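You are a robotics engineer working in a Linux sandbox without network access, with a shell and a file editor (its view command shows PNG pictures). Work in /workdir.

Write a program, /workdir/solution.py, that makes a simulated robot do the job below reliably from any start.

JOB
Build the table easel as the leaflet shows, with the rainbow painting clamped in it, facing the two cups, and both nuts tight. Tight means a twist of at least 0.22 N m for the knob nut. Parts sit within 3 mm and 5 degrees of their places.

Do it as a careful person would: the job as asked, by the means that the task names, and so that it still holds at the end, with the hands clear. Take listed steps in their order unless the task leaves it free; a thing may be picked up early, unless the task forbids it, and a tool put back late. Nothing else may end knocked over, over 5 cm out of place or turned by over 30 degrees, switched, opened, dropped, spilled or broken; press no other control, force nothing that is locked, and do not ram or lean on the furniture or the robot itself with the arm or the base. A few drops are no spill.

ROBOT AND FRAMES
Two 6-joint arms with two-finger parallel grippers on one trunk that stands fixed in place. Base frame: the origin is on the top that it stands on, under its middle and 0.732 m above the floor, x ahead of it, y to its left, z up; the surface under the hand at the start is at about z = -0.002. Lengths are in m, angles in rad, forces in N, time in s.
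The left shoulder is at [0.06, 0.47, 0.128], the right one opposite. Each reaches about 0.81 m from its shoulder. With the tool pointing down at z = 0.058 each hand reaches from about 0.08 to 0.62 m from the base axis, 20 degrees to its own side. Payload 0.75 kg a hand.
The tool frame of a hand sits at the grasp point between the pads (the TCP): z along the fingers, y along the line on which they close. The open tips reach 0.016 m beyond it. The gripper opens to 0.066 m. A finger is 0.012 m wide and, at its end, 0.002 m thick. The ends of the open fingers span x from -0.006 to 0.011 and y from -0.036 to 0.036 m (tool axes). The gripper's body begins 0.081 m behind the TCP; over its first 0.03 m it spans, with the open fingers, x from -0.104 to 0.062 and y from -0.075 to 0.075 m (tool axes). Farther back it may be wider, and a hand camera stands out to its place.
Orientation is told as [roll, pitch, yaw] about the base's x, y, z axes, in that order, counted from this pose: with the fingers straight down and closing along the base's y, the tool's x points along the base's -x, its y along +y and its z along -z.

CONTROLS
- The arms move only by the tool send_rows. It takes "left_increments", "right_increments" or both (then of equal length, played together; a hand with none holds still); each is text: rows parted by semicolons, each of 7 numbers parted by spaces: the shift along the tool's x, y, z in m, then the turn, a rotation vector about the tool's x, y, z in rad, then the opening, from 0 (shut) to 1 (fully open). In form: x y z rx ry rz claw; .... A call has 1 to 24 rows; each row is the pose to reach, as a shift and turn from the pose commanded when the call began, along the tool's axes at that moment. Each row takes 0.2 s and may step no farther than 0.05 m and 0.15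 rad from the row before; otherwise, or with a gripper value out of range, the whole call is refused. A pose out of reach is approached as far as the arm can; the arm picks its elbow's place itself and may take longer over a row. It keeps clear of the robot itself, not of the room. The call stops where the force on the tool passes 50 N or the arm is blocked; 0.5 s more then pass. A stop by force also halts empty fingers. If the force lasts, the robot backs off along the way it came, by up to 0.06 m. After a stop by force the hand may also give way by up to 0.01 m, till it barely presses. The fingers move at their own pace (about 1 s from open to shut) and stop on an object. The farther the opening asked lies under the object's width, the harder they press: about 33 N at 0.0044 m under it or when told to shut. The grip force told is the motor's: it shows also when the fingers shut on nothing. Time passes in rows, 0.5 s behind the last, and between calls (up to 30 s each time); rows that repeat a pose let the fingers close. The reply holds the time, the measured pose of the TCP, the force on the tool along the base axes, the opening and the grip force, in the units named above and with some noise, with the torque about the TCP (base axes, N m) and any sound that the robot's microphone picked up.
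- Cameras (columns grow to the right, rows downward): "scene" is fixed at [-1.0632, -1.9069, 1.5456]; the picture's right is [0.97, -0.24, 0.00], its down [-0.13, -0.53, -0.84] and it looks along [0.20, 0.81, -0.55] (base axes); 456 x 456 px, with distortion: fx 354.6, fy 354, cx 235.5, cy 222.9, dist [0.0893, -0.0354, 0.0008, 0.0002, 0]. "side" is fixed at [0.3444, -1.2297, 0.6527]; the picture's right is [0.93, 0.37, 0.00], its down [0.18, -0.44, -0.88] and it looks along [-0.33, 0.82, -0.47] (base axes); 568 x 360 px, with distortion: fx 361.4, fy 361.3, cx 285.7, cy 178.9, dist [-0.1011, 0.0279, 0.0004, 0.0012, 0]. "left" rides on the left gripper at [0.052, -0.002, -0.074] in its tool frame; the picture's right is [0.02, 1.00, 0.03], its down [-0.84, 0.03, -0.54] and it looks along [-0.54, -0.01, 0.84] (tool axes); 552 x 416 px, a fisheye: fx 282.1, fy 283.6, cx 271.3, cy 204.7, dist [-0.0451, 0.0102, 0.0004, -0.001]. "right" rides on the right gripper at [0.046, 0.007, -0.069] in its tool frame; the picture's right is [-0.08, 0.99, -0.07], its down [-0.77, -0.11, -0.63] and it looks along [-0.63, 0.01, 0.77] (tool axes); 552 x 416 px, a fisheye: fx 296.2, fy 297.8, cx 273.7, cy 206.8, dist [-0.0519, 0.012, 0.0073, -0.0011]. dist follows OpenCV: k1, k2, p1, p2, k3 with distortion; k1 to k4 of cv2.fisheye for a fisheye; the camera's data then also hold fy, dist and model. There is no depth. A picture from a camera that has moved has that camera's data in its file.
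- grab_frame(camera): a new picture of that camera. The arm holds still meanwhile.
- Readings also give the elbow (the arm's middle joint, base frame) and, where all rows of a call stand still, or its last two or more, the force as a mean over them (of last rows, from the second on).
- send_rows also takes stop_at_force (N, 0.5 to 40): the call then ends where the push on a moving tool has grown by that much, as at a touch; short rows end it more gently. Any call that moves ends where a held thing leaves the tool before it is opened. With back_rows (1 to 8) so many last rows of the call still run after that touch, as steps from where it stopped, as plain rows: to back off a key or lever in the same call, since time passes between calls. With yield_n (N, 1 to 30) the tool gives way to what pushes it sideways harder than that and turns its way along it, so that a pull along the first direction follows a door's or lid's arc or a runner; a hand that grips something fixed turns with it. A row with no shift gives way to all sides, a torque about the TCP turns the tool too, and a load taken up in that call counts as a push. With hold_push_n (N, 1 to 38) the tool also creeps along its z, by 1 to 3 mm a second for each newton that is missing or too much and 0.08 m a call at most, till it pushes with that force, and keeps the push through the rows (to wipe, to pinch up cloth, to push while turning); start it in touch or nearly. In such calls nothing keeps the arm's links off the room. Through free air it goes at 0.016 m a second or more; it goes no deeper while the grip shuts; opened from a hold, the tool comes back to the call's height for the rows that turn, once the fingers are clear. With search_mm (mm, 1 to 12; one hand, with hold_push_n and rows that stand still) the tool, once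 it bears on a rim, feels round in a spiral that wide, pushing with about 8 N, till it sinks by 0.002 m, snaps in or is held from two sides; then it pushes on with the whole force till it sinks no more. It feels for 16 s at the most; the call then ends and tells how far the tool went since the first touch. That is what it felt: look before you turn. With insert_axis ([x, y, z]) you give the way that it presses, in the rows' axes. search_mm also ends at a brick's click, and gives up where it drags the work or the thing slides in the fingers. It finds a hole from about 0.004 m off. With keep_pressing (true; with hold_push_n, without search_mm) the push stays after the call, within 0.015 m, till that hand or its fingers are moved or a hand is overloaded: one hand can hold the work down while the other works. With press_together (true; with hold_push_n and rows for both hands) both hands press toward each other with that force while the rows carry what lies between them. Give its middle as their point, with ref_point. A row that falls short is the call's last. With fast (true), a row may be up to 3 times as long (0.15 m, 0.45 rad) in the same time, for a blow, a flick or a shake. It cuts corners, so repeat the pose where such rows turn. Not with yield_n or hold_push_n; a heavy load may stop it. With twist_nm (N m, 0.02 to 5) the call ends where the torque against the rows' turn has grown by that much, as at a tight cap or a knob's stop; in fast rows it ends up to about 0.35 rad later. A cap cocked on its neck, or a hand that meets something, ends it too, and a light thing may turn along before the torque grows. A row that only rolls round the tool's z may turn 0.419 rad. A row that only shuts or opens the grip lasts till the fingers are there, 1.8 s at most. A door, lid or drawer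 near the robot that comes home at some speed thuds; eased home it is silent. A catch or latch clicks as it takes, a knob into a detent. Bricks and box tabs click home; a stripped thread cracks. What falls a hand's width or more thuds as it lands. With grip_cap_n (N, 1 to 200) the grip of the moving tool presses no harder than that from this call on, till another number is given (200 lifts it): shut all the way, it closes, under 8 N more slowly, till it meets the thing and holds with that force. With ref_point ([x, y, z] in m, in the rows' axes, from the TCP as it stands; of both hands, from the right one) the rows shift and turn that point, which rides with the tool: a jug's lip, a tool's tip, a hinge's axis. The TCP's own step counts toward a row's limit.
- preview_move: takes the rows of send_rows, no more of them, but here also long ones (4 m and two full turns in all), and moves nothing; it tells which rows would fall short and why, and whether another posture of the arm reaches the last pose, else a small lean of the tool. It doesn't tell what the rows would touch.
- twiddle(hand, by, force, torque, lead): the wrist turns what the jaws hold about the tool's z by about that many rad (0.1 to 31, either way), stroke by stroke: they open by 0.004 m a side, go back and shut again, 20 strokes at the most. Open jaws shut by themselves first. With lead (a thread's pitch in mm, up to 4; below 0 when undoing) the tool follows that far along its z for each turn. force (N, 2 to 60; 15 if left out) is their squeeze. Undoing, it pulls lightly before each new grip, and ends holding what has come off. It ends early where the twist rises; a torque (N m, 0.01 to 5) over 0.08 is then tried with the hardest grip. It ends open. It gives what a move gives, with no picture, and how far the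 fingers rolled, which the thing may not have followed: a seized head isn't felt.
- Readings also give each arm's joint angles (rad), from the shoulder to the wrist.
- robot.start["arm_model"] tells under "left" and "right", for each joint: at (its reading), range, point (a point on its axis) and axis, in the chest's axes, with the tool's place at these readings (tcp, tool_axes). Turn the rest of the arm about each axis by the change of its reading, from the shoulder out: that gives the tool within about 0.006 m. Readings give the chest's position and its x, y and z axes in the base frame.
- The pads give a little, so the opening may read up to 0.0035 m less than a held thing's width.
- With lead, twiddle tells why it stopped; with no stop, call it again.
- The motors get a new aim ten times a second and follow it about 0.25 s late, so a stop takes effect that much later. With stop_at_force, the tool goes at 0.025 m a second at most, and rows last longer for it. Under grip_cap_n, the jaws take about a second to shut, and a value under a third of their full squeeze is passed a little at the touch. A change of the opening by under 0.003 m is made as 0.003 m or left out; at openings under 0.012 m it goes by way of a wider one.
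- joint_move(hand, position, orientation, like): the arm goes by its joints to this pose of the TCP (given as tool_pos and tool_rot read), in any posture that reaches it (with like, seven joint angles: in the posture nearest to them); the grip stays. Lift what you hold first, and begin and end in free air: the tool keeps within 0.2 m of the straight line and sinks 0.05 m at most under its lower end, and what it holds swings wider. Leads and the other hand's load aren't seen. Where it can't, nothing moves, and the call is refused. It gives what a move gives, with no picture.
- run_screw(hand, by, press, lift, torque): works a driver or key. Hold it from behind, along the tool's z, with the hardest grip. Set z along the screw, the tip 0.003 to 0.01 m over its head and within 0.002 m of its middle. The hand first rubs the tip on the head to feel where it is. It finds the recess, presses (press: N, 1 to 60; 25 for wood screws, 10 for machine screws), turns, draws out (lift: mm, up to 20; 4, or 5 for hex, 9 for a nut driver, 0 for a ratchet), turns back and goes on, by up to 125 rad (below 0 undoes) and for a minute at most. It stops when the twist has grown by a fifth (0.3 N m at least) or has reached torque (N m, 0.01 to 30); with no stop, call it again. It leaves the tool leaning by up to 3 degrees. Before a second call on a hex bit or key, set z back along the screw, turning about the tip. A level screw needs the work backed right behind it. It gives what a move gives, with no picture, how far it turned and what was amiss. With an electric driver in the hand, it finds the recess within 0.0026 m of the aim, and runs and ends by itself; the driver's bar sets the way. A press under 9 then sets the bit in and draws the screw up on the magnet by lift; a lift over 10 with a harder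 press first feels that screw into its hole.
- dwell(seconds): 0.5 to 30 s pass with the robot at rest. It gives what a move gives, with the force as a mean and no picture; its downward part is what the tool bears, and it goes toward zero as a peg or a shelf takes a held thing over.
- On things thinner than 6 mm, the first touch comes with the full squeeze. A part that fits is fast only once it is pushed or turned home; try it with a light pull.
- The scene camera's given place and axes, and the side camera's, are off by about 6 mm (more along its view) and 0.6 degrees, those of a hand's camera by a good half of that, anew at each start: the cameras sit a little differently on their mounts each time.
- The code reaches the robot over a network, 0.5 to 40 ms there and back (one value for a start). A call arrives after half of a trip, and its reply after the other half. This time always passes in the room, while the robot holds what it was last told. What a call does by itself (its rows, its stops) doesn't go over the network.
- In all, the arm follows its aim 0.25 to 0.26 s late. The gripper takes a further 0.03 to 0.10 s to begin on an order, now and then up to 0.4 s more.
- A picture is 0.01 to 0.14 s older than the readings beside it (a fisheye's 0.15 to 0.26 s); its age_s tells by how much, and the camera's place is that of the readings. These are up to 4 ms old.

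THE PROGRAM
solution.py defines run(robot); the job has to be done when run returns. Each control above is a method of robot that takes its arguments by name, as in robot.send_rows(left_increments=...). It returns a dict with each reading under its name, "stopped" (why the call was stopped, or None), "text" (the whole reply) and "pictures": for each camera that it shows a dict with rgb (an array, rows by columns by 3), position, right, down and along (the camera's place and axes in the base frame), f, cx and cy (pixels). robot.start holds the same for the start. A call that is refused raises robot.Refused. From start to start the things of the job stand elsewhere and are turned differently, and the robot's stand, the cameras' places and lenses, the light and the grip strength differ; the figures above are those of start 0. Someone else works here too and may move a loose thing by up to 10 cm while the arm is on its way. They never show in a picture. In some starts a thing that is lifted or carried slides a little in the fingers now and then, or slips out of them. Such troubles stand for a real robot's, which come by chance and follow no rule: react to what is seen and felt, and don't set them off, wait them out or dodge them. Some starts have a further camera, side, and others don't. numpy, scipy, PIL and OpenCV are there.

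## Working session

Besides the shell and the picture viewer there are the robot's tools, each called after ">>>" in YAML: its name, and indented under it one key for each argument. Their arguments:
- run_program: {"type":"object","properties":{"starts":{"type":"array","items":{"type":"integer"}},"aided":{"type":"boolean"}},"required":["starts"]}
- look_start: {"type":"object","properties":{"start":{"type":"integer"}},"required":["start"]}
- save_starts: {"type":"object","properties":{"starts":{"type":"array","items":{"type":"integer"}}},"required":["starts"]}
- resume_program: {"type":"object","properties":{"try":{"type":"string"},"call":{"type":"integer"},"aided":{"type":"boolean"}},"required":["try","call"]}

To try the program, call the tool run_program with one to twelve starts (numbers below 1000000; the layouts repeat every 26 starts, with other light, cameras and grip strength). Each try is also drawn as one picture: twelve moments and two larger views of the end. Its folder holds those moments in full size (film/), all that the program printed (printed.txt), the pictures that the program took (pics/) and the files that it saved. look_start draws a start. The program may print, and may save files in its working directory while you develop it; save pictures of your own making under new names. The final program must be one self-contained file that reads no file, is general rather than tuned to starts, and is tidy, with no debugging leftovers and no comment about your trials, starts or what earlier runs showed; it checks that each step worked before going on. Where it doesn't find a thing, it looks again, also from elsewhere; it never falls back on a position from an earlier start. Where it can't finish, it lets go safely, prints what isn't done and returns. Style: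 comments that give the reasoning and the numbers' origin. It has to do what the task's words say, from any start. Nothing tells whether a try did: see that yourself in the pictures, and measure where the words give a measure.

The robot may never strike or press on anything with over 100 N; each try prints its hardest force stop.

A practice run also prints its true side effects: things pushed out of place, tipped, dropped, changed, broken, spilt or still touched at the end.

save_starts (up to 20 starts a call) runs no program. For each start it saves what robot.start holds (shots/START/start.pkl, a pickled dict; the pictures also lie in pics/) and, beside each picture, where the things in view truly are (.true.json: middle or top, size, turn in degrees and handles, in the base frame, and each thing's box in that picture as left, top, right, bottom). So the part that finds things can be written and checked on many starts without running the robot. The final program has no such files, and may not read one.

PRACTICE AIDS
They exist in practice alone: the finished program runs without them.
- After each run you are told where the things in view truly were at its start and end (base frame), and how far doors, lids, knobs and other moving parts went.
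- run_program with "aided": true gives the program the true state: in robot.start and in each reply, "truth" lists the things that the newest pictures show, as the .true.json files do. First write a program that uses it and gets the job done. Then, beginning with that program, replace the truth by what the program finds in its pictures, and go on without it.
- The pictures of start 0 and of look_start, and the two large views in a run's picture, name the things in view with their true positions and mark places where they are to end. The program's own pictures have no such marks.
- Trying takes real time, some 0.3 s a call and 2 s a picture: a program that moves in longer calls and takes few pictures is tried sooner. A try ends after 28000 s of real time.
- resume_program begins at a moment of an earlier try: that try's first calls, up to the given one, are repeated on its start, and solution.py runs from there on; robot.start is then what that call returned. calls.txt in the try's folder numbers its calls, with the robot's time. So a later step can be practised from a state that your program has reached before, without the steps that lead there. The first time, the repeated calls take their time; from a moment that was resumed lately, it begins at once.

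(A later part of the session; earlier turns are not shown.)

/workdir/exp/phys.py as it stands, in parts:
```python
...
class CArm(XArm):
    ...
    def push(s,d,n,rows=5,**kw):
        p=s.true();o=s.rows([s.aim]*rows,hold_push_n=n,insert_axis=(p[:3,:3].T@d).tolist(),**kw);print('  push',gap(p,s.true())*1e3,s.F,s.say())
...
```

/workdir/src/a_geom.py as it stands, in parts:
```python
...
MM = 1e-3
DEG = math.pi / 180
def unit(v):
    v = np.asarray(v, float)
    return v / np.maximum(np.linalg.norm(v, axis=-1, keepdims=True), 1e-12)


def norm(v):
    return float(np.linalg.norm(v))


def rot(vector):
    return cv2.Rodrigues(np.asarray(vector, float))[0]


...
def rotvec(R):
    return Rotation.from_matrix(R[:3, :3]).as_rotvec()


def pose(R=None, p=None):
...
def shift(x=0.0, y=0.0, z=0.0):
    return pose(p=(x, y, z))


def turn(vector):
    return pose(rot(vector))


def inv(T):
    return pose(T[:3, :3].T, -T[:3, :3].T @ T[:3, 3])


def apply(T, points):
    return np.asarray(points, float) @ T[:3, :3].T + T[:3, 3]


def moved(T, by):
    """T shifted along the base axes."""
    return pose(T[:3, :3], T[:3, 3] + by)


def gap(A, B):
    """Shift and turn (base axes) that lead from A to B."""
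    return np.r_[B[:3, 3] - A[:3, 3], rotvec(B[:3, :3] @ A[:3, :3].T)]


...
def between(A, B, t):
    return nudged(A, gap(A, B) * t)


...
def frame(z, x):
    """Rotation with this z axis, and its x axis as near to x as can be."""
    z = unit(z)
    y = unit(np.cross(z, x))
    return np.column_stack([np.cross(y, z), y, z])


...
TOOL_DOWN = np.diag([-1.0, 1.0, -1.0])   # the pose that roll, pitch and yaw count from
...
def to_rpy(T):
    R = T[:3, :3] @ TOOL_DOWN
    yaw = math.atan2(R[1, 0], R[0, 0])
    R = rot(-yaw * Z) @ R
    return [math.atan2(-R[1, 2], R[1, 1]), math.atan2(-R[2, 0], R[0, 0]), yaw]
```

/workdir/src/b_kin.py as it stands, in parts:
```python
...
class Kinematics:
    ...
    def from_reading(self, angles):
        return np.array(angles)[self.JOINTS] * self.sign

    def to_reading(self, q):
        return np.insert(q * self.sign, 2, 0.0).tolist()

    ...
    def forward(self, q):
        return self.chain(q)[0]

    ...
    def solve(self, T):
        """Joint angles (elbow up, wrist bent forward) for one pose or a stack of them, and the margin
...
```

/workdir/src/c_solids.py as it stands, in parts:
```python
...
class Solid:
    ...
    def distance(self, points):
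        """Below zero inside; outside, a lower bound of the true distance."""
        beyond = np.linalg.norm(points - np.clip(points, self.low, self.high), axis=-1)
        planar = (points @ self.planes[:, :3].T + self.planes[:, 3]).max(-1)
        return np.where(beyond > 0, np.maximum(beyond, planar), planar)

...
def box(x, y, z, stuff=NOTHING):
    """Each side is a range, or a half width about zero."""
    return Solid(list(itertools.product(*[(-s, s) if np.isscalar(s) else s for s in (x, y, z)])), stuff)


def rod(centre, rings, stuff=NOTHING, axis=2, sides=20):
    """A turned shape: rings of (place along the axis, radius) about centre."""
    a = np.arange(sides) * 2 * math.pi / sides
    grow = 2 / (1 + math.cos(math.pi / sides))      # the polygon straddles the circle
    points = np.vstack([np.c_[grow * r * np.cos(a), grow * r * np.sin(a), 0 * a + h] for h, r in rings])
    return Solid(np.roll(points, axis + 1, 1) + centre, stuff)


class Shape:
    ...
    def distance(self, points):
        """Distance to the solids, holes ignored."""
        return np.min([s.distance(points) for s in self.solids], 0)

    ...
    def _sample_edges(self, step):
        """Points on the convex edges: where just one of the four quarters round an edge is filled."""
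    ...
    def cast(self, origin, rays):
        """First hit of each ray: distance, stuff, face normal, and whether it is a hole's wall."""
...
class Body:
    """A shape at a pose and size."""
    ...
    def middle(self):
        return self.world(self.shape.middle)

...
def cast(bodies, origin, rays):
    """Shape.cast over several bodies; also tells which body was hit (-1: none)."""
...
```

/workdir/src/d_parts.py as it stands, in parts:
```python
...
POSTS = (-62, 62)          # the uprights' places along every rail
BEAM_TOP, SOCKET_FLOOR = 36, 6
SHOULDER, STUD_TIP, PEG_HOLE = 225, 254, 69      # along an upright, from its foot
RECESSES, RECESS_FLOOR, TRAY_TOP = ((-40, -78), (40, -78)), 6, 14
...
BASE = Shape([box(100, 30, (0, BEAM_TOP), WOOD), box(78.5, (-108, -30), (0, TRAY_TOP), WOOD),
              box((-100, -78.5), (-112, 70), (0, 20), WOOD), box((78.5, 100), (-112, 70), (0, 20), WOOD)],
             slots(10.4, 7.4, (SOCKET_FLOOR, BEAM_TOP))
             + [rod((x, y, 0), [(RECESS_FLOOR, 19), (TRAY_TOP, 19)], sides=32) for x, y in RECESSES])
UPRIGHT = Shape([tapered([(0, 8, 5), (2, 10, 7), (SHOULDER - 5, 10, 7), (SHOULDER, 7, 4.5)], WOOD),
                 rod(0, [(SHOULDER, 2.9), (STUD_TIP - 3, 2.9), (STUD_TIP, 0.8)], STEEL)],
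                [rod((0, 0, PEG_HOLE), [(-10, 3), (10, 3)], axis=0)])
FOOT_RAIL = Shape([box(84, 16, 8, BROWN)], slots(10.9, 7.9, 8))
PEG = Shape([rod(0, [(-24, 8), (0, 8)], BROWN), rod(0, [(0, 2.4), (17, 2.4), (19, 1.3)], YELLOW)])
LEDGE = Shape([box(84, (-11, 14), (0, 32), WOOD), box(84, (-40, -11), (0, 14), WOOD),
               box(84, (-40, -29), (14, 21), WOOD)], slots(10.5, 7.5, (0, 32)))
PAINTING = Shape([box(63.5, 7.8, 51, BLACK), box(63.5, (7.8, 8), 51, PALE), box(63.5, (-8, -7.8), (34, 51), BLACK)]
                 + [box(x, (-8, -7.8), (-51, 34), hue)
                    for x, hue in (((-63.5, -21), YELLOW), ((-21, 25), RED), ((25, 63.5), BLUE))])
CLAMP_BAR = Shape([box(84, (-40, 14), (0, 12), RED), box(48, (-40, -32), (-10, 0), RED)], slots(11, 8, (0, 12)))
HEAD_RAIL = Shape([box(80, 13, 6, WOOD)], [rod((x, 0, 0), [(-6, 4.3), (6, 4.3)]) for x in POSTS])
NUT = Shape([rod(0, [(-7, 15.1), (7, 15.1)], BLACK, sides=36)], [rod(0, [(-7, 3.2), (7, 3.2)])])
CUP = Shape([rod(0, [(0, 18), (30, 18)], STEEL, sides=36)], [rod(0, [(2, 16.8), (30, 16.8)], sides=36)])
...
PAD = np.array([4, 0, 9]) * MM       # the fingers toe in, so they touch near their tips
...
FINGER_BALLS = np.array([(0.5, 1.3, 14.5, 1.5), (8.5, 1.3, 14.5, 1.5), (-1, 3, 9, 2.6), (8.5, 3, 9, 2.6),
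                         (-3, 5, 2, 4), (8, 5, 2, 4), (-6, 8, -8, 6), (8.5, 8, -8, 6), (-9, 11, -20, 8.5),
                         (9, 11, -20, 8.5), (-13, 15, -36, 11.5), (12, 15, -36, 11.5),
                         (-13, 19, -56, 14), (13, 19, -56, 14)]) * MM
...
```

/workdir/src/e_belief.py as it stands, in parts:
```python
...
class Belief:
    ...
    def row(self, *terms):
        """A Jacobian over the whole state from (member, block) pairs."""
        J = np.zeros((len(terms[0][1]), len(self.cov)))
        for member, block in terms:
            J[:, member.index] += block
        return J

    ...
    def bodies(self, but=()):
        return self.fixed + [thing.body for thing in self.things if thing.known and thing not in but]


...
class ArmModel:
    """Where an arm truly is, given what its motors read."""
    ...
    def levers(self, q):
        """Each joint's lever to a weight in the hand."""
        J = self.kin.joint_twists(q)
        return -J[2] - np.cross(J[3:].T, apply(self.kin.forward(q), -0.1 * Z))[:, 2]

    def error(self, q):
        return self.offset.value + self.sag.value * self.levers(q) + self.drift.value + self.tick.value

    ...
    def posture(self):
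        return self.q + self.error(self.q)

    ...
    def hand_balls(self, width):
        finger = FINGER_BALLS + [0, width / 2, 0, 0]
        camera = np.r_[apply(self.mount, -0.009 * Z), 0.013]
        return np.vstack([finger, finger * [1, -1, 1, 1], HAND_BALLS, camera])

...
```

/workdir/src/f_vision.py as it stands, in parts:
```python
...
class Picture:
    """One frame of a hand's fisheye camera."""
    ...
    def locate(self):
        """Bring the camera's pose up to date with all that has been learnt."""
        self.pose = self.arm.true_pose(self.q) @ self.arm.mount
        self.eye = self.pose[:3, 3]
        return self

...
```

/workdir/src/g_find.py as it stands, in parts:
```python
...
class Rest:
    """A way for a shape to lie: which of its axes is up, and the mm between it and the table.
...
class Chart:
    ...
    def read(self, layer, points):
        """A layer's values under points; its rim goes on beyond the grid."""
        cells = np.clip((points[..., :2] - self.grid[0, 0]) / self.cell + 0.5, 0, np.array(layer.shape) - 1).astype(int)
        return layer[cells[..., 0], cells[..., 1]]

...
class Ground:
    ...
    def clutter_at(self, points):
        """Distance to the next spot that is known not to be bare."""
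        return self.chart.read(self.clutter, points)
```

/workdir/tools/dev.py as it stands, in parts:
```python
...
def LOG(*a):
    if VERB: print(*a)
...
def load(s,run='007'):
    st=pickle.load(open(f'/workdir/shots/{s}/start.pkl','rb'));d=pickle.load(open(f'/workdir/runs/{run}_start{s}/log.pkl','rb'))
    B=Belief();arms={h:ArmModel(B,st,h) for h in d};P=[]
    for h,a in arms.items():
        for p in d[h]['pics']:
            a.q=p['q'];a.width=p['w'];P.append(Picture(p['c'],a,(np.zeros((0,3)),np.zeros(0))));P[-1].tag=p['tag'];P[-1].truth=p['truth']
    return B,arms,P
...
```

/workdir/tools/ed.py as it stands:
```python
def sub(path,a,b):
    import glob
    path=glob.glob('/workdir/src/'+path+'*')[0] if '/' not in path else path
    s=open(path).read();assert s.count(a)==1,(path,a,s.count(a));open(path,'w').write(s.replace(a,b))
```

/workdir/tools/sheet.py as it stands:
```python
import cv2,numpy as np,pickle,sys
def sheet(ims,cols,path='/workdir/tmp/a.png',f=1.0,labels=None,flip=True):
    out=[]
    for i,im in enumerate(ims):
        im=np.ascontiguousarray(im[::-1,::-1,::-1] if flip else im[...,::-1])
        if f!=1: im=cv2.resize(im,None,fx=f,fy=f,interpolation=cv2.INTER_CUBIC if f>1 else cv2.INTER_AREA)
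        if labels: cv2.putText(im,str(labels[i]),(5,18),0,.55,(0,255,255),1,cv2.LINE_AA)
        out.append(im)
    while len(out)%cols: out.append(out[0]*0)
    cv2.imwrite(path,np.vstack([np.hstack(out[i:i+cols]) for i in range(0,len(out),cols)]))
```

>>> run_program:
  starts: [5,7]
  aided: true

```text
start 5: the program ran to its end; ended at 435 s after 164 calls; force stops 0; side effects: none; picture: runs/015_start5/film.png
truly, at the start (base frame, m): easel base middle [0.355, 0.044, 0.012], turned -79.0 degrees; upright middle [0.296, 0.399, 0.004], turned 63.0 degrees; upright middle [0.348, 0.404, 0.02], turned -8.0 degrees; ledge peg middle [0.199, 0.462, 0.01], turned -169.0 degrees; ledge peg middle [0.226, 0.377, 0.01], turned -168.0 degrees; foot rail middle [0.093, -0.16, 0.002], turned 156.0 degrees; ledge middle [0.295, -0.189, 0.01], turned -83.0 degrees; rainbow painting middle [0.495, 0.315, 0.054], turned 82.0 degrees; clamp bar middle [0.417, -0.158, 0.007], turned -81.0 degrees; head rail middle [0.468, -0.468, 0.0], turned -116.0 degrees; steel cup middle [0.283, -0.317, 0.009], turned -115.0 degrees; steel cup middle [0.22, -0.353, 0.009], turned -113.0 degrees; knob nut middle [0.3, 0.224, 0.001], turned -90.0 degrees; knob nut middle [0.094, 0.254, 0.001], turned 113.0 degrees; clamp rest middle [0.433, -0.204, 0.0], turned -109.0 degrees; slotted block middle [0.499, 0.338, 0.004], turned -98.0 degrees
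truly, at the end (base frame, m): easel base middle [0.355, 0.044, 0.012], turned -79.0 degrees; upright middle [0.296, 0.399, 0.004], turned 63.0 degrees; upright middle [0.348, 0.404, 0.02], turned -8.0 degrees; ledge peg middle [0.199, 0.462, 0.01], turned -169.0 degrees; ledge peg middle [0.226, 0.377, 0.01], turned -168.0 degrees; foot rail middle [0.093, -0.16, 0.002], turned 156.0 degrees; ledge middle [0.295, -0.189, 0.01], turned -83.0 degrees; rainbow painting middle [0.495, 0.315, 0.054], turned 82.0 degrees; clamp bar middle [0.417, -0.158, 0.007], turned -81.0 degrees; head rail middle [0.468, -0.468, 0.0], turned -116.0 degrees; steel cup middle [0.283, -0.317, 0.009], turned -115.0 degrees; steel cup middle [0.22, -0.353, 0.009], turned -113.0 degrees; knob nut middle [0.3, 0.224, 0.001], turned -90.0 degrees; knob nut middle [0.094, 0.254, 0.001], turned 113.0 degrees; clamp rest middle [0.433, -0.204, 0.0], turned -109.0 degrees; slotted block middle [0.499, 0.338, 0.004], turned -98.0 degrees
/workdir/runs/015_start5 True
clock: 0.8
left_tool_pos: [0.3775, 0.1777, 0.2126]
left_tool_rot: [0.014, 0.014, -0.004]
left_contact_force: [2.5, -1.7, 0.7]
left_torque: [0.04, 0.06, 0.0]
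left_width: 0.066
left_grasp_force: 0.2
lef
[('jm', array([0.868, 0.344, 1.016, 0.   , 1.754, 0.908]), array([0.867, 0.353, 1.03 , 0.002, 1.759, 0.909]), array([-5.7, -7.4, -3.5]), 0.8), ('jm', array([0.868, 0.344, 1.016, 0.   , 1.754, 0.908]), array([0.867, 0.353, 1.03 , 0.002, 1.759, 0.909]), array([-6.6, -6.9, -4.1]), 1.5)]

start 7: the program ran to its end; ended at 433 s after 164 calls; force stops 0; side effects: none; picture: runs/015_start7/film.png
truly, at the start (base frame, m): easel base middle [0.382, 0.087, 0.013], turned -103.0 degrees; upright middle [0.4, 0.36, 0.022], turned 171.0 degrees; upright middle [0.453, 0.375, 0.021], turned 87.0 degrees; ledge peg middle [0.238, 0.432, 0.011], turned -175.0 degrees; ledge peg middle [0.214, 0.346, 0.011], turned 6.0 degrees; foot rail middle [0.296, -0.198, 0.003], turned 40.0 degrees; ledge middle [0.077, -0.284, 0.011], turned 157.0 degrees; rainbow painting middle [0.619, 0.255, 0.043], turned -89.0 degrees; clamp bar middle [0.2, -0.111, 0.002], turned 88.0 degrees; head rail middle [0.535, -0.294, 0.001], turned -7.0 degrees; steel cup middle [0.363, -0.374, 0.01], turned 75.0 degrees; steel cup middle [0.489, -0.45, 0.01], turned -3.0 degrees; knob nut middle [0.143, 0.222, 0.002], turned -169.0 degrees; knob nut middle [0.144, 0.177, 0.002], turned -112.0 degrees; clamp rest middle [0.426, -0.183, 0.002], turned -114.0 degrees; peg board middle [0.215, 0.345, 0.001], turned -94.0 degrees
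truly, at the end (base frame, m): easel base middle [0.382, 0.087, 0.013], turned -103.0 degrees; upright middle [0.4, 0.36, 0.022], turned 171.0 degrees; upright middle [0.453, 0.375, 0.021], turned 87.0 degrees; ledge peg middle [0.238, 0.432, 0.011], turned -175.0 degrees; ledge peg middle [0.214, 0.346, 0.011], turned 6.0 degrees; foot rail middle [0.296, -0.198, 0.003], turned 40.0 degrees; ledge middle [0.077, -0.284, 0.011], turned 157.0 degrees; rainbow painting middle [0.619, 0.255, 0.043], turned -89.0 degrees; clamp bar middle [0.2, -0.111, 0.002], turned 88.0 degrees; head rail middle [0.535, -0.294, 0.001], turned -7.0 degrees; steel cup middle [0.363, -0.374, 0.01], turned 75.0 degrees; steel cup middle [0.489, -0.45, 0.01], turned -3.0 degrees; knob nut middle [0.143, 0.222, 0.002], turned -169.0 degrees; knob nut middle [0.144, 0.177, 0.002], turned -112.0 degrees; clamp rest middle [0.426, -0.183, 0.002], turned -114.0 degrees; peg board middle [0.215, 0.345, 0.001], turned -94.0 degrees
/workdir/runs/015_start7 True
clock: 0.8
left_tool_pos: [0.3117, 0.1656, 0.2417]
left_tool_rot: [0.019, 0.018, -0.007]
left_contact_force: [-1.2, 1.4, -1.8]
left_torque: [-0.02, -0.07, 0.05]
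left_width: 0.066
left_grasp_force: 0.1
[('jm', array([0.87 , 0.349, 1.097, 0.003, 1.669, 0.911]), array([0.871, 0.36 , 1.108, 0.005, 1.676, 0.908]), array([-5.5, -6.7, -2.6]), 0.8), ('jm', array([0.87 , 0.349, 1.097, 0.003, 1.669, 0.911]), array([0.871, 0.36 , 1.108, 0.002, 1.672, 0.909]), array([-2.2, -1.2, -1.5]), 1.5)]
```

```bash
cd /workdir && cat > tmp/k2.py <<'E'
exec(open('/workdir/tools/dev.py').read())
np.set_printoptions(precision=1)
for s in(5,7):
    st=pickle.load(open(f'/workdir/shots/{s}/start.pkl','rb'));L=pickle.load(open(f'runs/015_start{s}/log.pkl','rb'));a=ArmModel(Belief(),st,'right');F=a.kin.forward
    for n in range(4):
        for v in range(4):
            E=[gap(F(l[2]),F(l[0][4])) for l in L if l[0][:3]==('h',n,v)];l=[l for l in L if l[0][:3]==('h',n,v)]
            print(n,v,np.array([norm(e[:2])*1e3 for e in E]),np.array([e[2]*1e3 for e in E]),np.array([round(norm(e[3:])*1e3) for e in E]),(np.mean([x[2]-x[1] for x in l],0)*1e3).round(),(l[0][0][5]*1e3).round() if v==0 else '')
    R=np.array([(l[2]-l[1],l[1]-p[1],a.levers(l[2])) for p,l in zip(L,L[1:]) if l[0]=='r']);o=[]
    for j in range(6):
        m=abs(R[:,1,j])>.06;A=np.c_[np.ones(m.sum()),np.sign(R[m,1,j]),R[m,2,j]*(j in(1,2,3,4))];c=np.linalg.lstsq(A,R[m,0,j],rcond=None)[0]
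        o.append('%s±%.1f'%(c*1e3,(A@c-R[m,0,j]).std()*1e3))
    print(' '.join(o))
E
python tmp/k2.py
```

```text
0 0 [2.2 0.9 0.6 0.9 0.6 1.1] [ 8.7  1.  -0.9 -1.1 -0.1 -0.4] [30  5  4  6  6  3] [ 4. 16.  2. -7.  6.  5.] [ 20.   0. -51. -21.  36.  45.]
0 1 [2.3 0.2 0.6 0.1 0.3 0.4] [10.1 -0.7  0.4  0.1 -0.2 -0.7] [33  5  5  6  5  4] [ 5. 21. -0. -7.  9.  6.] 
0 2 [1.  1.  0.6 0.5 1.2 1.4] [10.5 -1.  -0.  -0.   0.2  0.2] [31  3  2  5  4  5] [ 5. 19.  3. -7.  7.  6.] 
0 3 [1.7 0.2 0.7 0.1 0.7 0.6] [ 9.7 -0.2  0.  -0.6  0.4 -0.1] [34  3  4  1  5  4] [  7.  21.  -1. -11.  10.   8.] 
1 0 [2.1 2.1 0.7 0.6 1.7 1. ] [ 7.8  3.6  1.2 -0.3 -0.2  0.4] [23 11  4  3  4  3] [ 5. 25.  2. -0.  4.  7.] [ 15.  12. -68.   0.  55.  15.]
1 1 [3.8 0.4 0.6 0.2 0.3 0.4] [11.  -0.4  0.6 -0.8  0.4  0.1] [34  2  3  3  2  2] [ 4. 29. -3. -0.  8.  6.] 
1 2 [2.9 1.  1.  0.4 0.3 0.6] [11.6 -0.4 -0.7  0.4 -0.2  0.6] [37  3  4  6  3  3] [ 5. 28. -0. -1.  7.  6.] 
1 3 [2.9 0.8 1.  0.7 0.9 0.3] [12.2 -1.9  0.5 -0.2  0.1  0.6] [32  4  5  3  4  1] [ 5. 29. -1. -0.  6.  7.] 
2 0 [1.7 1.5 0.7 0.1 0.9 0.9] [ 2.6 -0.1  1.1 -0.5  0.1  0.4] [10  5  3  2  3  3] [ 5.  3.  2. -8. -3.  9.] [ 23. -42. -19. -36. -31.  75.]
2 1 [1.2 1.3 0.6 0.2 0.3 0.3] [ 3.2 -0.6  0.7 -0.1  0.8 -2.2] [7 5 2 2 8 4] [ 6.  3.  5.  0. -3. -4.] 
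2 2 [2.6 0.6 0.9 0.6 0.7 1. ] [ 3.   0.2 -0.5  0.7 -0.5  0.1] [9 6 4 3 5 5] [ 6.  2.  5. -1. -4. -3.] 
2 3 [2.1 0.7 0.4 1.2 0.5 0.4] [ 1.9  1.3 -0.   0.9 -0.1 -0.2] [7 5 5 3 6 4] [ 6.  2.  4. -2. -4. -2.] 
3 0 [2.5 0.6 0.2 0.8 0.6 1.2] [ 2.6  1.3 -0.1 -0.6 -0.9 -0.3] [11  6  4  4  6  6] [ 5.  4.  4. -1.  3.  5.] [ 20. -13. -38.  -4.  53.  18.]
3 1 [1.4 1.  0.5 0.4 1.2 0.9] [ 1.8  0.5  0.1 -0.2  0.8 -0.8] [8 2 4 4 4 3] [ 5.  1.  6. -1.  0.  2.] 
3 2 [1.6 0.5 0.6 0.4 0.3 0.8] [ 1.1  1.4  0.  -0.   0.8 -0.5] [ 5 10  2  2  2  3] [ 4.  2.  4. -1.  2.  3.] 
3 3 [1.9 0.6 0.2 0.5 0.8 0.9] [ 1.8  0.7 -0.1 -0.5  0.3  0.1] [8 6 1 4 3 3] [3. 3. 3. 1. 3. 1.] 
[-1.1 -5.   0. ]±2.2 [-11.8  -9.1  63.5]±2.3 [ 16.6  -8.4 -14.9]±2.0 [  0.3  -3.4 119.4]±2.7 [ -0.5  -2.6 101.8]±2.6 [-1.8 -8.5  0. ]±3.2
0 0 [1.6 1.1 0.9 0.6 1.  0.1] [ 7.7  1.9 -0.4  0.3 -0.3  0. ] [26  5  3  1  2  2] [ 6. 19.  0. -7.  8.  7.] [ 20.   0. -51. -21.  36.  45.]
0 1 [2.6 0.7 0.5 0.2 0.2 0.8] [ 8.4  1.5  0.  -1.1  0.5  0.4] [30  3  4  2  4  5] [ 5. 21. -1. -7.  8.  6.] 
0 2 [2.7 0.9 1.9 0.8 0.7 0.7] [ 9.4  0.6 -0.9  0.1 -0.2  1. ] [33  3  5  2  2  2] [ 7. 22. -2. -8. 10.  8.] 
0 3 [2.2 0.8 0.4 0.6 0.6 1. ] [10.  -0.6 -1.3  0.9 -0.3 -0.3] [33  7  4  5  1  5] [ 6. 21. -1. -8.  8.  7.] 
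1 0 [3.  2.3 0.9 0.2 0.6 0.6] [ 8.3  2.3 -0.4  0.9  0.9  0.3] [27  6  1  2  1  1] [ 6. 28. -3.  1.  6.  3.] [ 15.  12. -68.   0.  55.  15.]
1 1 [3.8 1.1 1.  1.3 0.1 0.2] [11.2 -0.4  0.   0.2 -0.3 -0.6] [31  3  3  6  5  4] [ 7. 29. -3. -0.  6.  4.] 
1 2 [4.  1.1 1.3 1.6 0.6 0.7] [11.4  0.5 -0.4 -0.9  0.  -0.6] [34  6  4  7  3  1] [ 7. 29. -2. -1.  6.  6.] 
1 3 [4.2 0.3 1.  1.7 1.4 0.4] [11.4 -0.4 -0.3  1.5 -0.4 -0.1] [35  3  7  5  3  2] [ 8. 29. -1. -1.  5.  5.] 
2 0 [2.9 0.9 0.9 1.2 0.3 0.7] [ 3.   0.3  0.5 -0.2 -0.3  0.3] [16  4  5  3  4  5] [ 9.  5.  1. -6. -6.  4.] [ 23. -42. -19. -36. -31.  75.]
2 1 [2.6 0.2 0.4 0.6 0.3 0.6] [ 3.3  0.3  0.1  1.7 -1.2 -2. ] [ 5 10  6  5  3  3] [ 8.  5.  4.  2. -4. -7.] 
2 2 [2.5 0.3 1.7 0.5 0.4 1.1] [ 2.9  0.7 -0.9  0.2 -0.4  0.5] [9 5 7 3 4 3] [ 7.  4.  3.  1. -4. -4.] 
2 3 [2.7 1.1 1.2 1.  0.1 0.5] [ 3.7 -0.3  0.7 -0.4 -0.4 -0.6] [12  4  6  3  3  3] [ 8.  6.  3.  2. -4. -7.] 
3 0 [3.8 1.3 0.4 0.7 1.1 0.4] [ 4.6 -2.3 -0.2 -0.1  0.8 -0.8] [14  5  4  5  2  2] [6. 5. 4. 2. 3. 4.] [ 20. -13. -38.  -4.  53.  18.]
3 1 [2.5 0.3 0.3 0.4 0.2 1.1] [ 2.6  0.5 -0.5  0.   0.2  0.7] [4 5 2 4 3 6] [ 8.  2.  6. -2. -1.  8.] 
3 2 [2.5 0.6 1.  0.9 1.  0.4] [ 3.6  0.1  0.1 -0.8 -0.1  0.6] [12  6  6 12  2  4] [ 6.  5.  6. -0. -3.  4.] 
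3 3 [3.  0.9 0.9 0.9 1.7 0.4] [ 2.8  0.4 -0.   0.9 -2.2  1.3] [8 4 6 5 7 5] [6. 5. 4. 1. 1. 3.] 
[-0.3 -5.8  0. ]±2.6 [-9.1 -8.8 62.7]±2.7 [ 15.1  -8.3 -11. ]±2.9 [  1.1  -2.7 114.5]±3.9 [ -3.   -2.3 103.8]±2.7 [-0.9 -6.3  0. ]±5.0
```

```bash
cd /workdir && cat > src/h_arm.py <<'E'


# ----------------------------------------------------------------------------
# Driving an arm
# ----------------------------------------------------------------------------

class Trouble(Exception):
    """A step didn't go as meant."""


class Slipped(Trouble):
    pass


OPEN = 66 * MM
# How far each joint comes to rest short of its command, in rad: by friction, and by weight
# (a steady part, and a part per m of lever). Fitted to readings against commands.
FRICTION = np.array([5.5, 9, 8.3, 3, 2.5, 7]) / 1000
DROOP = np.array([[0, -10.5, 16, 0, -2, 0], [0, 63, -13, 117, 102, 0]]) / 1000


class Arm(ArmModel):
    """All poses and postures given to an Arm are true ones; it works out what to tell the motors."""

    def __init__(self, robot, belief, side):
        super().__init__(belief, robot.start, side)
        self.robot, self.other, self.load, self.opening = robot, None, None, OPEN
        self.lead = np.zeros(6)
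        self.lose_aim()

    def order(self, q):
        return q - self.error(q) - DROOP[0] - DROOP[1] * self.levers(q) + self.lead + self.trim

    def lose_aim(self):
        """Rows count from the last commanded pose, which isn't told: after a stop it has to be guessed."""
        self.wish, self.trim = self.posture, np.zeros(6)
        self.aim, self.aim_known = self.kin.forward(self.order(self.wish)), False

    def regain_aim(self):
        if not self.aim_known:
            self.lose_aim()
            self.call("joint_move", hand=self.side, position=self.aim[:3, 3].tolist(), orientation=to_rpy(self.aim),
                      like=self.kin.to_reading(self.order(self.wish)))
            self.aim_known = True

    def call(self, control, **arguments):
        try:
            reply = getattr(self.robot, control)(**arguments)
        except self.robot.Refused as refusal:
            raise Trouble(f"{control} was refused: {refusal}") from None
        for arm in (self, self.other):
            arm.q, arm.width = arm.kin.from_reading(reply[arm.side + "_joint angles"]), reply[arm.side + "_width"]
        if reply["stopped"] or control == "twiddle":
            self.lose_aim()
        if self.load and (self.width < 2 * MM or "left the" in str(reply["stopped"])):
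            raise Slipped(f"the {self.load.name} slipped out of the {self.side} hand")
        if reply["stopped"] and control != "twiddle":
            raise Trouble(f"the {self.side} arm was stopped: {reply['stopped']}")
        return reply

    def play(self, postures, **options):
        """One row for each posture, or more where a step would be too long for a row."""
        aims = [self.aim]
        for q in postures:
            self.lead, self.wish = np.clip(self.lead + 3 * (q - self.wish), -FRICTION, FRICTION), q
            last, aim = aims[-1], self.kin.forward(self.order(q))
            n = 1 + int(max(norm(gap(last, aim)[:3]) / 0.049, norm(gap(last, aim)[3:]) / 0.148))
            aims += [between(last, aim, (i + 1) / n) for i in range(n)]
        for some in np.array_split(aims[1:], math.ceil(len(aims[1:]) / 24)):
            rows = [np.r_[T[:3, 3], rotvec(T), self.opening / OPEN] for T in inv(self.aim) @ some]
            self.aim = some[-1]
            text = "; ".join(" ".join(f"{value:.6f}" for value in row) for row in rows)
            self.call("send_rows", **{self.side + "_increments": text}, **options)

    def follow(self, postures, pace=1.0):
        """Through these postures, easing in and out; a pace of 1 is 0.2 m or 0.65 rad a second."""
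        ends = [self.wish, *postures]
        path = np.vstack([np.linspace(a, b, 2 + int(norm(b - a) / 0.01)) for a, b in zip(ends, ends[1:])])
        T = self.kin.forward(path)
        turns = Rotation.from_matrix(T[1:, :3, :3] @ T[:-1, :3, :3].transpose(0, 2, 1)).magnitude()
        rows = np.r_[0, np.cumsum(np.maximum(np.linalg.norm(np.diff(T[:, :3, 3], axis=0), axis=1) / 0.04, turns / 0.13))]
        count = np.arange(int(rows[-1] / pace) + 3)
        share = np.cumsum(np.minimum(np.minimum(count, count[::-1]) + 1, 3))
        picked = np.array([np.interp(share / share[-1] * rows[-1], rows, joint) for joint in path.T]).T
        # The last row is repeated so that the arm is at rest for a picture, which is 0.26 s old.
        self.play([*picked, picked[-1]])

    def line(self, start, end):
        steps = np.linspace(0, 1, 2 + int(norm(gap(start, end)[:3]) / 0.01 + norm(gap(start, end)[3:]) / 0.1))
        return self.postures(np.array([between(start, end, t) for t in steps]))

    def straight(self, T, pace=0.3):
        postures, margin = self.line(self.root @ self.kin.forward(self.wish), T)
        if margin.min() < -0.03 or abs(np.diff(postures, axis=0)).max() > 1:
            raise Trouble(f"the {self.side} arm can't reach that far")
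        self.follow(postures, pace)

    def grip(self, opening, **options):
        self.opening = min(opening, OPEN)
        self.play([self.wish] * 2, **options)

    def miss(self, T, points, way):
        """How far points of the tool are from where T would put them: across a direction, and along it."""
        off = apply(T, points) - apply(self.T, points)
        return np.linalg.norm(off - np.outer(off @ way, way), axis=1).max(), abs(off @ way).max()

    def settle(self, T, way, points, within):
        """Come to rest at T, arriving along a direction, with these points of the tool that near their line.

        Small corrections vanish in the joints' friction. So the same short approach is repeated, in which
        every joint moves, and its end is corrected by what the last one missed.
        """
        for attempt in range(10):
            q = self.postures(T)[0]
            back = self.postures(moved(T, -15 * MM * way))[0] - q
            back = np.copysign(np.maximum(abs(back), 0.012 + 2 * FRICTION), back)
            self.play([(self.wish + q + back) / 2] + [q + back * share for share in (1, 1, 0.55, 0.25, 0.08, 0, 0)])
            across, along = self.miss(T, points, way)
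            if across < within * (1 + 0.1 * attempt) and along < 2 * MM:
                break
            self.trim = self.trim + (q - self.posture) * max(0.5, 0.9 ** (1 + 2 * attempt))
        LOG("settle", attempt + 1, round(across * 1e3, 1), round(along * 1e3, 1))

    def glide(self, start, way, distance, step, push=5 * MM):
        """Go on along the line from start, correcting sideways after each step. Tells how far along it got.

        The arm is a spring of about 1.5 N a mm, so it stops where its command leads by push.
        """
        sent = gap(start, self.root @ self.kin.forward(self.wish))[:3] @ way
        while True:
            gone = gap(start, self.T)[:3] @ way
            if gone > distance - 0.6 * MM or sent - gone > push:
                return gone
            self.trim = self.trim + 0.5 * (self.postures(moved(start, way * gone))[0] - self.posture)
            more = np.clip(distance - gone, 1.5 * MM, step if sent - gone < 3 * MM else 2 * MM)
            rows = sent + more * np.linspace(0, 1, 2 + int(more / (3 * MM)))[1:]
            self.play(self.postures(np.array([moved(start, way * row) for row in rows]))[0])
            sent += more
            LOG("  glide", round(sent * 1e3, 1), (gap(start, self.T) * 1e3).round(1), level=2)

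    def picture(self):
        data = self.robot.grab_frame(camera=self.side)["pictures"][self.side]
        centres, radii = self.other.balls(self.other.posture, self.other.width)
        return Picture(data, self, (centres[0], radii)).locate()

    def above(self, inward, reach=0.25, height=0.29, tilt=0, roll=0):
        """A posture with the hand high and pointing down, turned so many degrees toward the other arm."""
        R = rot(-np.sign(self.kin.shoulder[1]) * inward * DEG * Z)
        T = pose(R @ rot(-tilt * DEG * Y) @ TOOL_DOWN @ rot(roll * DEG * Z), self.kin.shoulder * [1, 1, 0] + R @ [reach, 0, height])
        return self.kin.solve(T)[0]
E
cat > src/i_space.py <<'E'


# ----------------------------------------------------------------------------
# Keeping clear of things
# ----------------------------------------------------------------------------

# The robot's own fixed parts and the wall behind the table, measured in the pictures (mm).
ARM_PLATE = Shape([box((-115, 108), 110, (0, 20))], step=1)
ARM_COLUMN = Shape([rod(0, [(0, 80), (165, 70)], sides=12)], step=1)
MAST = Shape([rod(0, [(0, 58), (135, 45)], sides=12), rod((-10, 0, 0), [(135, 35), (900, 35)], sides=12)], step=1)
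WALL = Shape([box((790, 900), 1000, (0, 900))], step=1)
BOARD_TOP = 20 * MM       # the boards and stands that the parts come on are no higher


class Space:
    """What one arm has to keep clear of, as things stand now."""

    FAR = 0.04       # greater distances aren't worked out

    def __init__(self, arm, ground, but=(), other_arm=True):
        self.arm, self.ground = arm, ground
        self.bodies = arm.belief.bodies(but=[arm.load, *but])
        self.other = arm.other.balls(arm.other.posture, arm.other.width) if other_arm else None
        self.load = np.zeros((0, 3))
        if arm.load and arm.load not in but:
            self.load = apply(arm.load.value, arm.load.shape.sparse * arm.belief.size)

    def clearance(self, postures, width=None, reaching_in=False):
        """The least gap for each posture. Fingers that reach in for a part may come down beside or over its board."""
        centres, radii = self.arm.balls(postures, self.arm.width if width is None else width)
        T = self.arm.root @ self.arm.kin.forward(np.atleast_2d(postures))
        centres = np.concatenate([self.load @ T[:, :3, :3].transpose(0, 2, 1) + T[:, None, :3, 3], centres], 1)
        radii = np.r_[np.zeros(len(self.load)), radii]
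        small = len(self.load) + 2 * len(FINGER_BALLS)
        radii[small:] += 3 * MM       # the hand's body and the links are known less well than the fingers
        gaps = np.hypot(np.maximum(centres[..., 2] - BOARD_TOP, 0), self.ground.clutter_at(centres))
        if reaching_in:
            gaps[:, :small] = 1
        gaps = np.minimum(gaps, centres[..., 2])
        for body in self.bodies:
            local = body.local(centres)
            near = np.maximum(body.shape.low - local, local - body.shape.high).max(2) < radii + self.FAR
            if body.shape is ARM_COLUMN:
                near[:, -8:] = False       # the upper arm is joined to it
            if near.any():
                gaps[near] = np.minimum(gaps[near], body.shape.distance(local[near]) * body.size)
        if self.other:
            apart = cdist(centres.reshape(-1, 3), self.other[0][0]) - self.other[1] - 10 * MM
            gaps = np.minimum(gaps, apart.min(1).reshape(gaps.shape))
        return np.minimum((gaps - radii).min(1), self.FAR)

    def path(self, start, end, margin, random):
        """Postures that lead from start to end, or None: the shortest clear way over a net of raised postures."""
        at_ends = self.clearance([start, end]) - 1 * MM

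        def clear(a, b):
            postures = np.linspace(a, b, 2 + int(travel(a, b) / 0.008))
            # Near ends that are tight, the margin may build up gradually.
            need = np.minimum(at_ends[0] + 0.15 * travel(start, postures), at_ends[1] + 0.15 * travel(end, postures))
            return all((self.clearance(postures[k::3]) >= np.minimum(need[k::3], margin)).all()
                       for k in range(min(3, len(postures))))

        if clear(start, end):
            return [end]
        for count in (100, 400):
            T = self.arm.kin.forward(start + np.clip(random.uniform(-0.5, 1.5, (count, 1)), 0, 1) * (end - start))
            inward = unit((self.arm.kin.shoulder - T[:, :3, 3]) * [1, 1, 0])
            scatter = random.uniform(0, 0.35, (count, 1)) * Z + random.uniform(0, 0.15, (count, 1)) * inward
            T[:, :3, 3] += random.uniform(0.2, 1, (count, 1)) * (scatter + random.normal(0, 0.05, (count, 3)))
            nodes, reach = self.arm.kin.solve(T)
            nodes = np.vstack([start, end, nodes[(reach > 0.03) & (self.clearance(nodes) >= margin)]])
            length = travel(nodes[:, None], nodes) + 0.03
            length[0, 1] = length[1, 0] = 0
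            checked = set()
            for _ in range(250):
                before = dijkstra(length, indices=1, return_predecessors=True)[1]
                way = [0]
                while way[-1] != 1 and before[way[-1]] >= 0:
                    way.append(before[way[-1]])
                if way[-1] != 1:
                    break
                for i, j in zip(way, way[1:]):
                    if (i, j) not in checked and not clear(nodes[i], nodes[j]):
                        length[i, j] = length[j, i] = 0
                        break
                    checked.add((i, j))
                else:
                    return list(nodes[way[1:]])
        return None

    def viewpoints(self, points, distance, random, elevation=(25, 85), unlike=()):
        """Postures from which the hand's camera sees these points, best first; unlike lists eyes to differ from."""
        arm, target, n = self.arm, points.mean(0), 4000
        up, round_ = random.uniform(*elevation, n) * DEG, random.uniform(-math.pi, math.pi, n)
        back = np.c_[np.cos(up) * np.cos(round_), np.cos(up) * np.sin(round_), np.sin(up)]
        far = distance * random.uniform(1, 1.6, n)
        right = unit(np.cross(back, random.normal(size=(n, 3))))
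        camera = np.tile(np.eye(4), (n, 1, 1))
        camera[:, :3] = np.stack([right, np.cross(right, back), -back, target + far[:, None] * back], 2)
        # The fingers fill the picture's middle; the open view lies 17 degrees off it.
        postures, margin = arm.postures(camera @ turn(-17 * DEG * X) @ inv(arm.mount))
        cost = far / distance + 0.5 * travel(arm.posture, postures)
        for eye in unlike:
            cost += (back @ unit(eye - target)) ** 4
        k = np.flatnonzero(margin > 0.08)
        k = k[np.argsort(cost[k])[:300]]
        k = k[self.clearance(postures[k]) > 25 * MM][:40] if len(k) else k
        for i in k:
            eye = camera[i, :3, 3]
            rays, depth = unit(points - eye), np.linalg.norm(points - eye, axis=1)
            seen = cast(self.bodies, eye, rays)[0] > depth - 4 * MM
            if self.other:
                to = self.other[0][0] - eye
                along = np.clip(rays @ to.T, 0, depth[:, None])
                seen &= (np.linalg.norm(to - along[..., None] * rays[:, None], axis=2) > self.other[1] + 2 * MM).all(1)
            cost[i] -= 4 * seen.mean()
        return postures[k[np.argsort(cost[k])]]


def travel(a, b):
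    """Roughly how far the hand's parts go between two postures: each joint's turn times its lever in m."""
    return np.linalg.norm((b - a) * [0.5, 0.5, 0.4, 0.2, 0.25, 0.13], axis=-1)
E
cat > src/j_plan.py <<'E'


# ----------------------------------------------------------------------------
# The kinds of parts: how they lie, where they are held, and where they go
# ----------------------------------------------------------------------------

def ring(count, axis=Z):
    return [turn(axis * 2 * math.pi * i / count) for i in range(count)]


class Kind:
    """rests: how such a part usually lies. alike: turns that leave it the same.
    pinches: (point, closing axis, width, cost) in mm. guides: its points that have to meet their counterparts.
    """

    def __init__(self, name, shape, rests, alike, pinches, guides, weight=0.0):
        self.name, self.shape, self.alike, self.guides = name, shape, np.array(alike), np.array(guides) * MM
        self.rests = [Rest(shape, *rest) for rest in rests]
        grasps = {}
        for (point, closing, width, cost), same, sign in itertools.product(pinches, alike, (1, -1)):
            square = pose(frame(np.roll(closing, 1), np.cross(sign * closing, np.roll(closing, 1))))
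            for lean in ring(24, closing):
                T = same @ shift(*np.array(point) * MM) @ lean @ square
                grasps[(T.round(5) + 0.0).tobytes()] = T, width * MM, cost
        self.pads, self.widths, self.costs = [np.array(column) for column in zip(*grasps.values())]

    def grasps(self, size):
        """The tool's pose in the part's axes for each grasp."""
        return scaled(self.pads, size) @ shift(*-PAD)

    def openings(self, size):
        return np.minimum(self.widths * size + 18 * MM, OPEN)


def scaled(T, size):
    T = np.array(T)
    T[..., :3, 3] *= size
    return T


FLAT, SAME = (0.3, 0.3), ring(1)
ENDS_AND_FACES = [a @ b for a in ring(2) for b in ring(2, X)]
KINDS = {kind.name: kind for kind in (
    Kind("base", BASE, [(Z,)], SAME,
         [((x, y, z), X, 21.5, cost) for x in (-89.25, 89.25) for y, z, cost in ((54, 13, 0), (-75, 23, 1))], [(0, 0, 0)]),
    Kind("clamp bar", CLAMP_BAR, [(Z, -1, (3, 5))], SAME,
         [((x, -13, z), Y, 54, abs(x) / 100 + (z - 5) / 10) for x in (0, -22, 22, -42, 42) for z in (5, 9)],
         [(x, 0, 0) for x in POSTS]),
    Kind("ledge", LEDGE, [(Z,)], SAME,
         [((x, 1.5, 25), Y, 25, abs(x) / 40) for x in (0, -30, 30, -56, 56, -66, 66, -76, 76)],
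         [(x, 0, 0) for x in POSTS]),
    Kind("upright", UPRIGHT, [(X, 14, (4, 3)), (X, 2, (4, 3))], ring(2),
         [((0, 0, z), closing, width, abs(z - 115) / 50) for z in (100, 115, 135, 160) for closing, width in ((Y, 14), (X, 20))],
         [(0, 0, 0)]),
    Kind("foot rail", FOOT_RAIL, [(Z, 0, FLAT, 2)], ENDS_AND_FACES,
         [((x, 0, z), Y, 32, x / 60 + z / 10) for x in (0, 30, 56, 66, 76) for z in (1.5, 3.5)] + [((0, 4, 0), Z, 16, 0)],
         [(x, 0, 0) for x in POSTS]),
    Kind("painting", PAINTING, [(Z, 5, (4, 1)), (Y, 2, (3, 4), 2), (-Y, 2, (3, 4))], SAME,
         [((x, 0, z), Y, 16, abs(x) / 100) for x in (0, -26, 26, -52, 52) for z in (-40, 0, 40) if z or abs(x) > 50],
         [(x, 0, -51) for x in (-63, 63)]),
    Kind("head rail", HEAD_RAIL, [(Z, 0, FLAT, 2)], ENDS_AND_FACES,
         [((x, 0, z), Y, 26, x / 100 + z / 10) for x in (0, 20, 38) for z in (3.3, 5)] + [((0, 3, 0), Z, 12, 0)],
         [(x, 0, 0) for x in POSTS]),
    Kind("nut", NUT, [(Z, 0, FLAT, 0)], [a @ b for a in ring(12) for b in ring(2, X)],
         [((0, 0, z), Y, 30, z / 10) for z in (2.5, 4.5)], [(0, 0, 0)]),
    Kind("cup", CUP, [(Z, 0, FLAT, 0)], ring(12), [((0, 0, 20), Y, 36, 0)], [(0, 0, 0)]),
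    Kind("peg", PEG, [(X, 8, (1.5, 1))], ring(24), [((1, 0, -13), Y, 16, 0)], [(0, 0, 19)]),
)}


class Part(Thing):
    def __init__(self, belief, kind):
        super().__init__(belief, kind.name, kind.shape)
        self.kind, self.seat = kind, None


class Seat:
    """A part's place on the base: pose, the direction it goes in, and for how many mm it is guided."""

    def __init__(self, base, name, place, depth, way=-Z, R=None):
        self.base, self.kind, self.local, self.part = base, KINDS[name], pose(R, np.array(place) * MM), None
        self.nominal_depth, self.local_way = depth * MM, way

    @property
    def T(self):
        return self.base.T @ scaled(self.local, self.base.belief.size)

    @property
    def way(self):
        return self.base.T[:3, :3] @ self.local_way

    @property
    def depth(self):
        return self.nominal_depth * self.base.belief.size


def leaflet_steps(base):
    """The seats, step by step. Each height follows from the parts below it."""
    tip, peg = SOCKET_FLOOR + STUD_TIP, SOCKET_FLOOR + PEG_HOLE
    ledge, shoulder = peg + 8, SOCKET_FLOOR + SHOULDER
    groove, clamp = ledge + 14, ledge + 14 + 102
    return [[Seat(base, "upright", (x, 0, SOCKET_FLOOR), BEAM_TOP - SOCKET_FLOOR) for x in POSTS],
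            [Seat(base, "foot rail", (0, 0, BEAM_TOP + 8), tip - BEAM_TOP)],
            [Seat(base, "peg", (72 * side, 0, peg), 19, -side * X, frame(-side * X, Z)) for side in (-1, 1)],
            [Seat(base, "ledge", (0, 0, ledge), tip - ledge)],
            [Seat(base, "painting", (0, -20, groove + 51), 18)],
            [Seat(base, "clamp bar", (0, 0, clamp), tip - clamp)],
            [Seat(base, "head rail", (0, 0, shoulder + 6), tip - shoulder)],
            [Seat(base, "nut", (x, 0, shoulder + 19), tip - shoulder - 12) for x in POSTS],
            [Seat(base, "cup", (x, y, RECESS_FLOOR), TRAY_TOP - RECESS_FLOOR) for x, y in RECESSES]]


STANDOFF = 30 * MM      # free moves begin and end this far from a grasp or a seat


def strain(margin):
    """The cost of working this near to a joint's limit."""
    return np.where(margin > 0.04, 0.05 / np.maximum(margin, 0.04), np.inf)


def withdrawal(T):
    """The way by which open fingers leave a part: back along the tool, and up."""
    return unit(Z - T[..., :3, 2])


class Handling:
    """Which arm takes a part and how, and where it has to be set down on the way to be taken anew.

    Costs are tables by arm and grasp; infinite means that it can't be done.
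    """

    def __init__(self, part, arms, ground):
        self.part, self.arms, self.ground, self.size = part, arms, ground, part.belief.size
        self.grasps, self.openings = part.kind.grasps(self.size), part.kind.openings(self.size)
        self.spaces = [Space(arm, ground, but=[part], other_arm=False) for arm in arms]
        body, self.holding = Body(part.shape, np.eye(4), self.size), np.tile(part.kind.costs, (len(arms), 1)).astype(float)
        for (a, arm), g in itertools.product(enumerate(arms), range(len(self.grasps))):
            balls = arm.hand_balls(self.openings[g])
            if (body.distance(apply(self.grasps[g], balls[:, :3])) < balls[:, 3] + 1 * MM).any():
                self.holding[a, g] = np.inf

    def at(self, poses, shifts, allowed=None):
        """Costs of holding the part at each of these poses and at these shifts from it, and of letting go there."""
        allowed = np.isfinite(self.holding if allowed is None else self.holding + allowed)
        costs = np.full((len(poses), *allowed.shape), np.inf)
        for (a, space), opening in itertools.product(enumerate(self.spaces), set(self.openings)):
            g = np.flatnonzero(allowed[a] & (self.openings == opening))
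            if not len(g):
                continue
            tools = (np.array(poses)[:, None] @ self.grasps[g]).reshape(-1, 4, 4)
            _, first, same = np.unique(tools.reshape(-1, 16).round(4) + 0.0, axis=0, return_index=True, return_inverse=True)
            tools = np.array([tools[first]] * (len(shifts) + 3))
            tools[3:, :, :3, 3] += np.array(shifts)[:, None]
            tools[1:3, :, :3, 3] += np.multiply.outer([0.4 * STANDOFF, STANDOFF], withdrawal(tools[0]))
            postures, margin = space.arm.postures(tools)
            cost = strain(margin.min(0)) + np.where(np.ptp(postures, axis=0).max(1) > 2, np.inf, 0)
            gaps = np.full(len(cost), 1.0)
            for stage in postures:
                k = np.flatnonzero(np.isfinite(cost) & (gaps > 1.2 * MM))
                if len(k):
                    gaps[k] = np.minimum(gaps[k], space.clearance(stage[k], opening, reaching_in=True))
            cost += np.where(gaps > 1.2 * MM, 1 * MM / np.maximum(gaps, MM), np.inf)
            costs[:, a, g] = cost[same.ravel()].reshape(len(poses), -1)
        return costs

    def slant(self, poses):
        """On the table, a grasp from straight above is the surest."""
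        return 1 + (np.array(poses)[:, None] @ self.grasps)[:, None, :, 2, 2]

    def on_table(self, T, allowed=None):
        return (self.at([T], [1.5 * STANDOFF * Z], allowed) + self.slant([T]))[0]

    def in_seat(self, seat, allowed=None):
        """Costs for each of the part's alike poses in a seat."""
        back = np.linspace(0, seat.depth + STANDOFF, 3 + int(seat.depth / 0.03))[1:]
        return self.at(seat.T @ self.part.kind.alike, np.outer(back, -seat.way), allowed)

    def spots(self, random, keep_out=()):
        """Poses in which the part could be set down, and the costs of holding it there going by reach alone."""
        chart, part = self.ground.chart, self.part
        points = np.dstack([chart.grid, np.zeros(chart.grid.shape[:2])])
        room = self.ground.room
        for body in [*part.belief.bodies(but=[part]), *keep_out]:
            room = np.minimum(room, body.distance(points + min(body.middle[2], 15 * MM) * Z))
        free = chart.grid[(room > 20 * MM) & (points[..., 0] > 0.05) & (points[..., 0] < 0.55) & (abs(points[..., 1]) < 0.5)]
        rests = [Rest(part.shape, rest.R[2]) for rest in part.kind.rests]
        poses = np.array([rests[i % len(rests)].at(xy, random.uniform(0, 2 * math.pi), self.size)
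                          for i, xy in enumerate(random.choice(free, 3000))])
        outline = part.shape.sparse * self.size @ poses[:, :3, :3].transpose(0, 2, 1) + poses[:, None, :3, 3]
        room = chart.read(room, outline).min(1)
        k = np.flatnonzero(room > 12 * MM)[:500]
        costs = np.full((len(k), *self.holding.shape), np.inf)
        for a, arm in enumerate(self.arms):
            tools, balls = poses[k, None] @ self.grasps, arm.hand_balls(OPEN)
            ok = np.isfinite(self.holding[a]) & (tools[..., 2, 2] < 0.1)
            ok[ok] = (tools[ok][:, 2, :3] @ balls[:, :3].T + tools[ok][:, 2, 3:] - balls[:, 3]).min(1) > 1.2 * MM
            costs[:, a][ok] = strain(np.minimum(*[arm.postures(shift(z=up) @ tools[ok])[1] for up in (0, 0.06)]) - 0.04)
        return poses[k], costs + self.slant(poses[k]) + (15 * MM / room[k])[:, None, None]

    def onward(self, spots, finish):
        """For each spot, the cost of going on from it, given the costs of finishing with each grasp."""
        return (spots + self.holding + finish).min((1, 2)) + 3      # each setting down counts as a poor grasp
E
python - <<'E'
import sys;sys.path.insert(0,'/workdir/tools')
from ed import sub
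sub('a_','''from scipy.optimize import least_squares
from scipy.spatial import ConvexHull
''','''from scipy.sparse.csgraph import dijkstra
from scipy.spatial import ConvexHull
from scipy.spatial.distance import cdist
''')
sub('c_','''        self._sample_edges(step)

''','''        self._sample_edges(step)
        rim = np.vstack([self.corners, self.points])
        self.sparse = rim[np.unique((rim // (10 * MM)), axis=0, return_index=True)[1]]

''')
E
python -c "
import time;t=time.time()
exec(open('/workdir/tools/dev.py').read());print(time.time()-t)
for k in KINDS.values(): print(k.name,len(k.pads),len(k.shape.sparse))"
```

```text
0.7084865570068359
base 192 280
clamp bar 480 114
ledge 432 156
upright 384 108
foot rail 1824 104
painting 576 98
head rail 1056 92
nut 1152 32
cup 288 36
peg 1152 20
```

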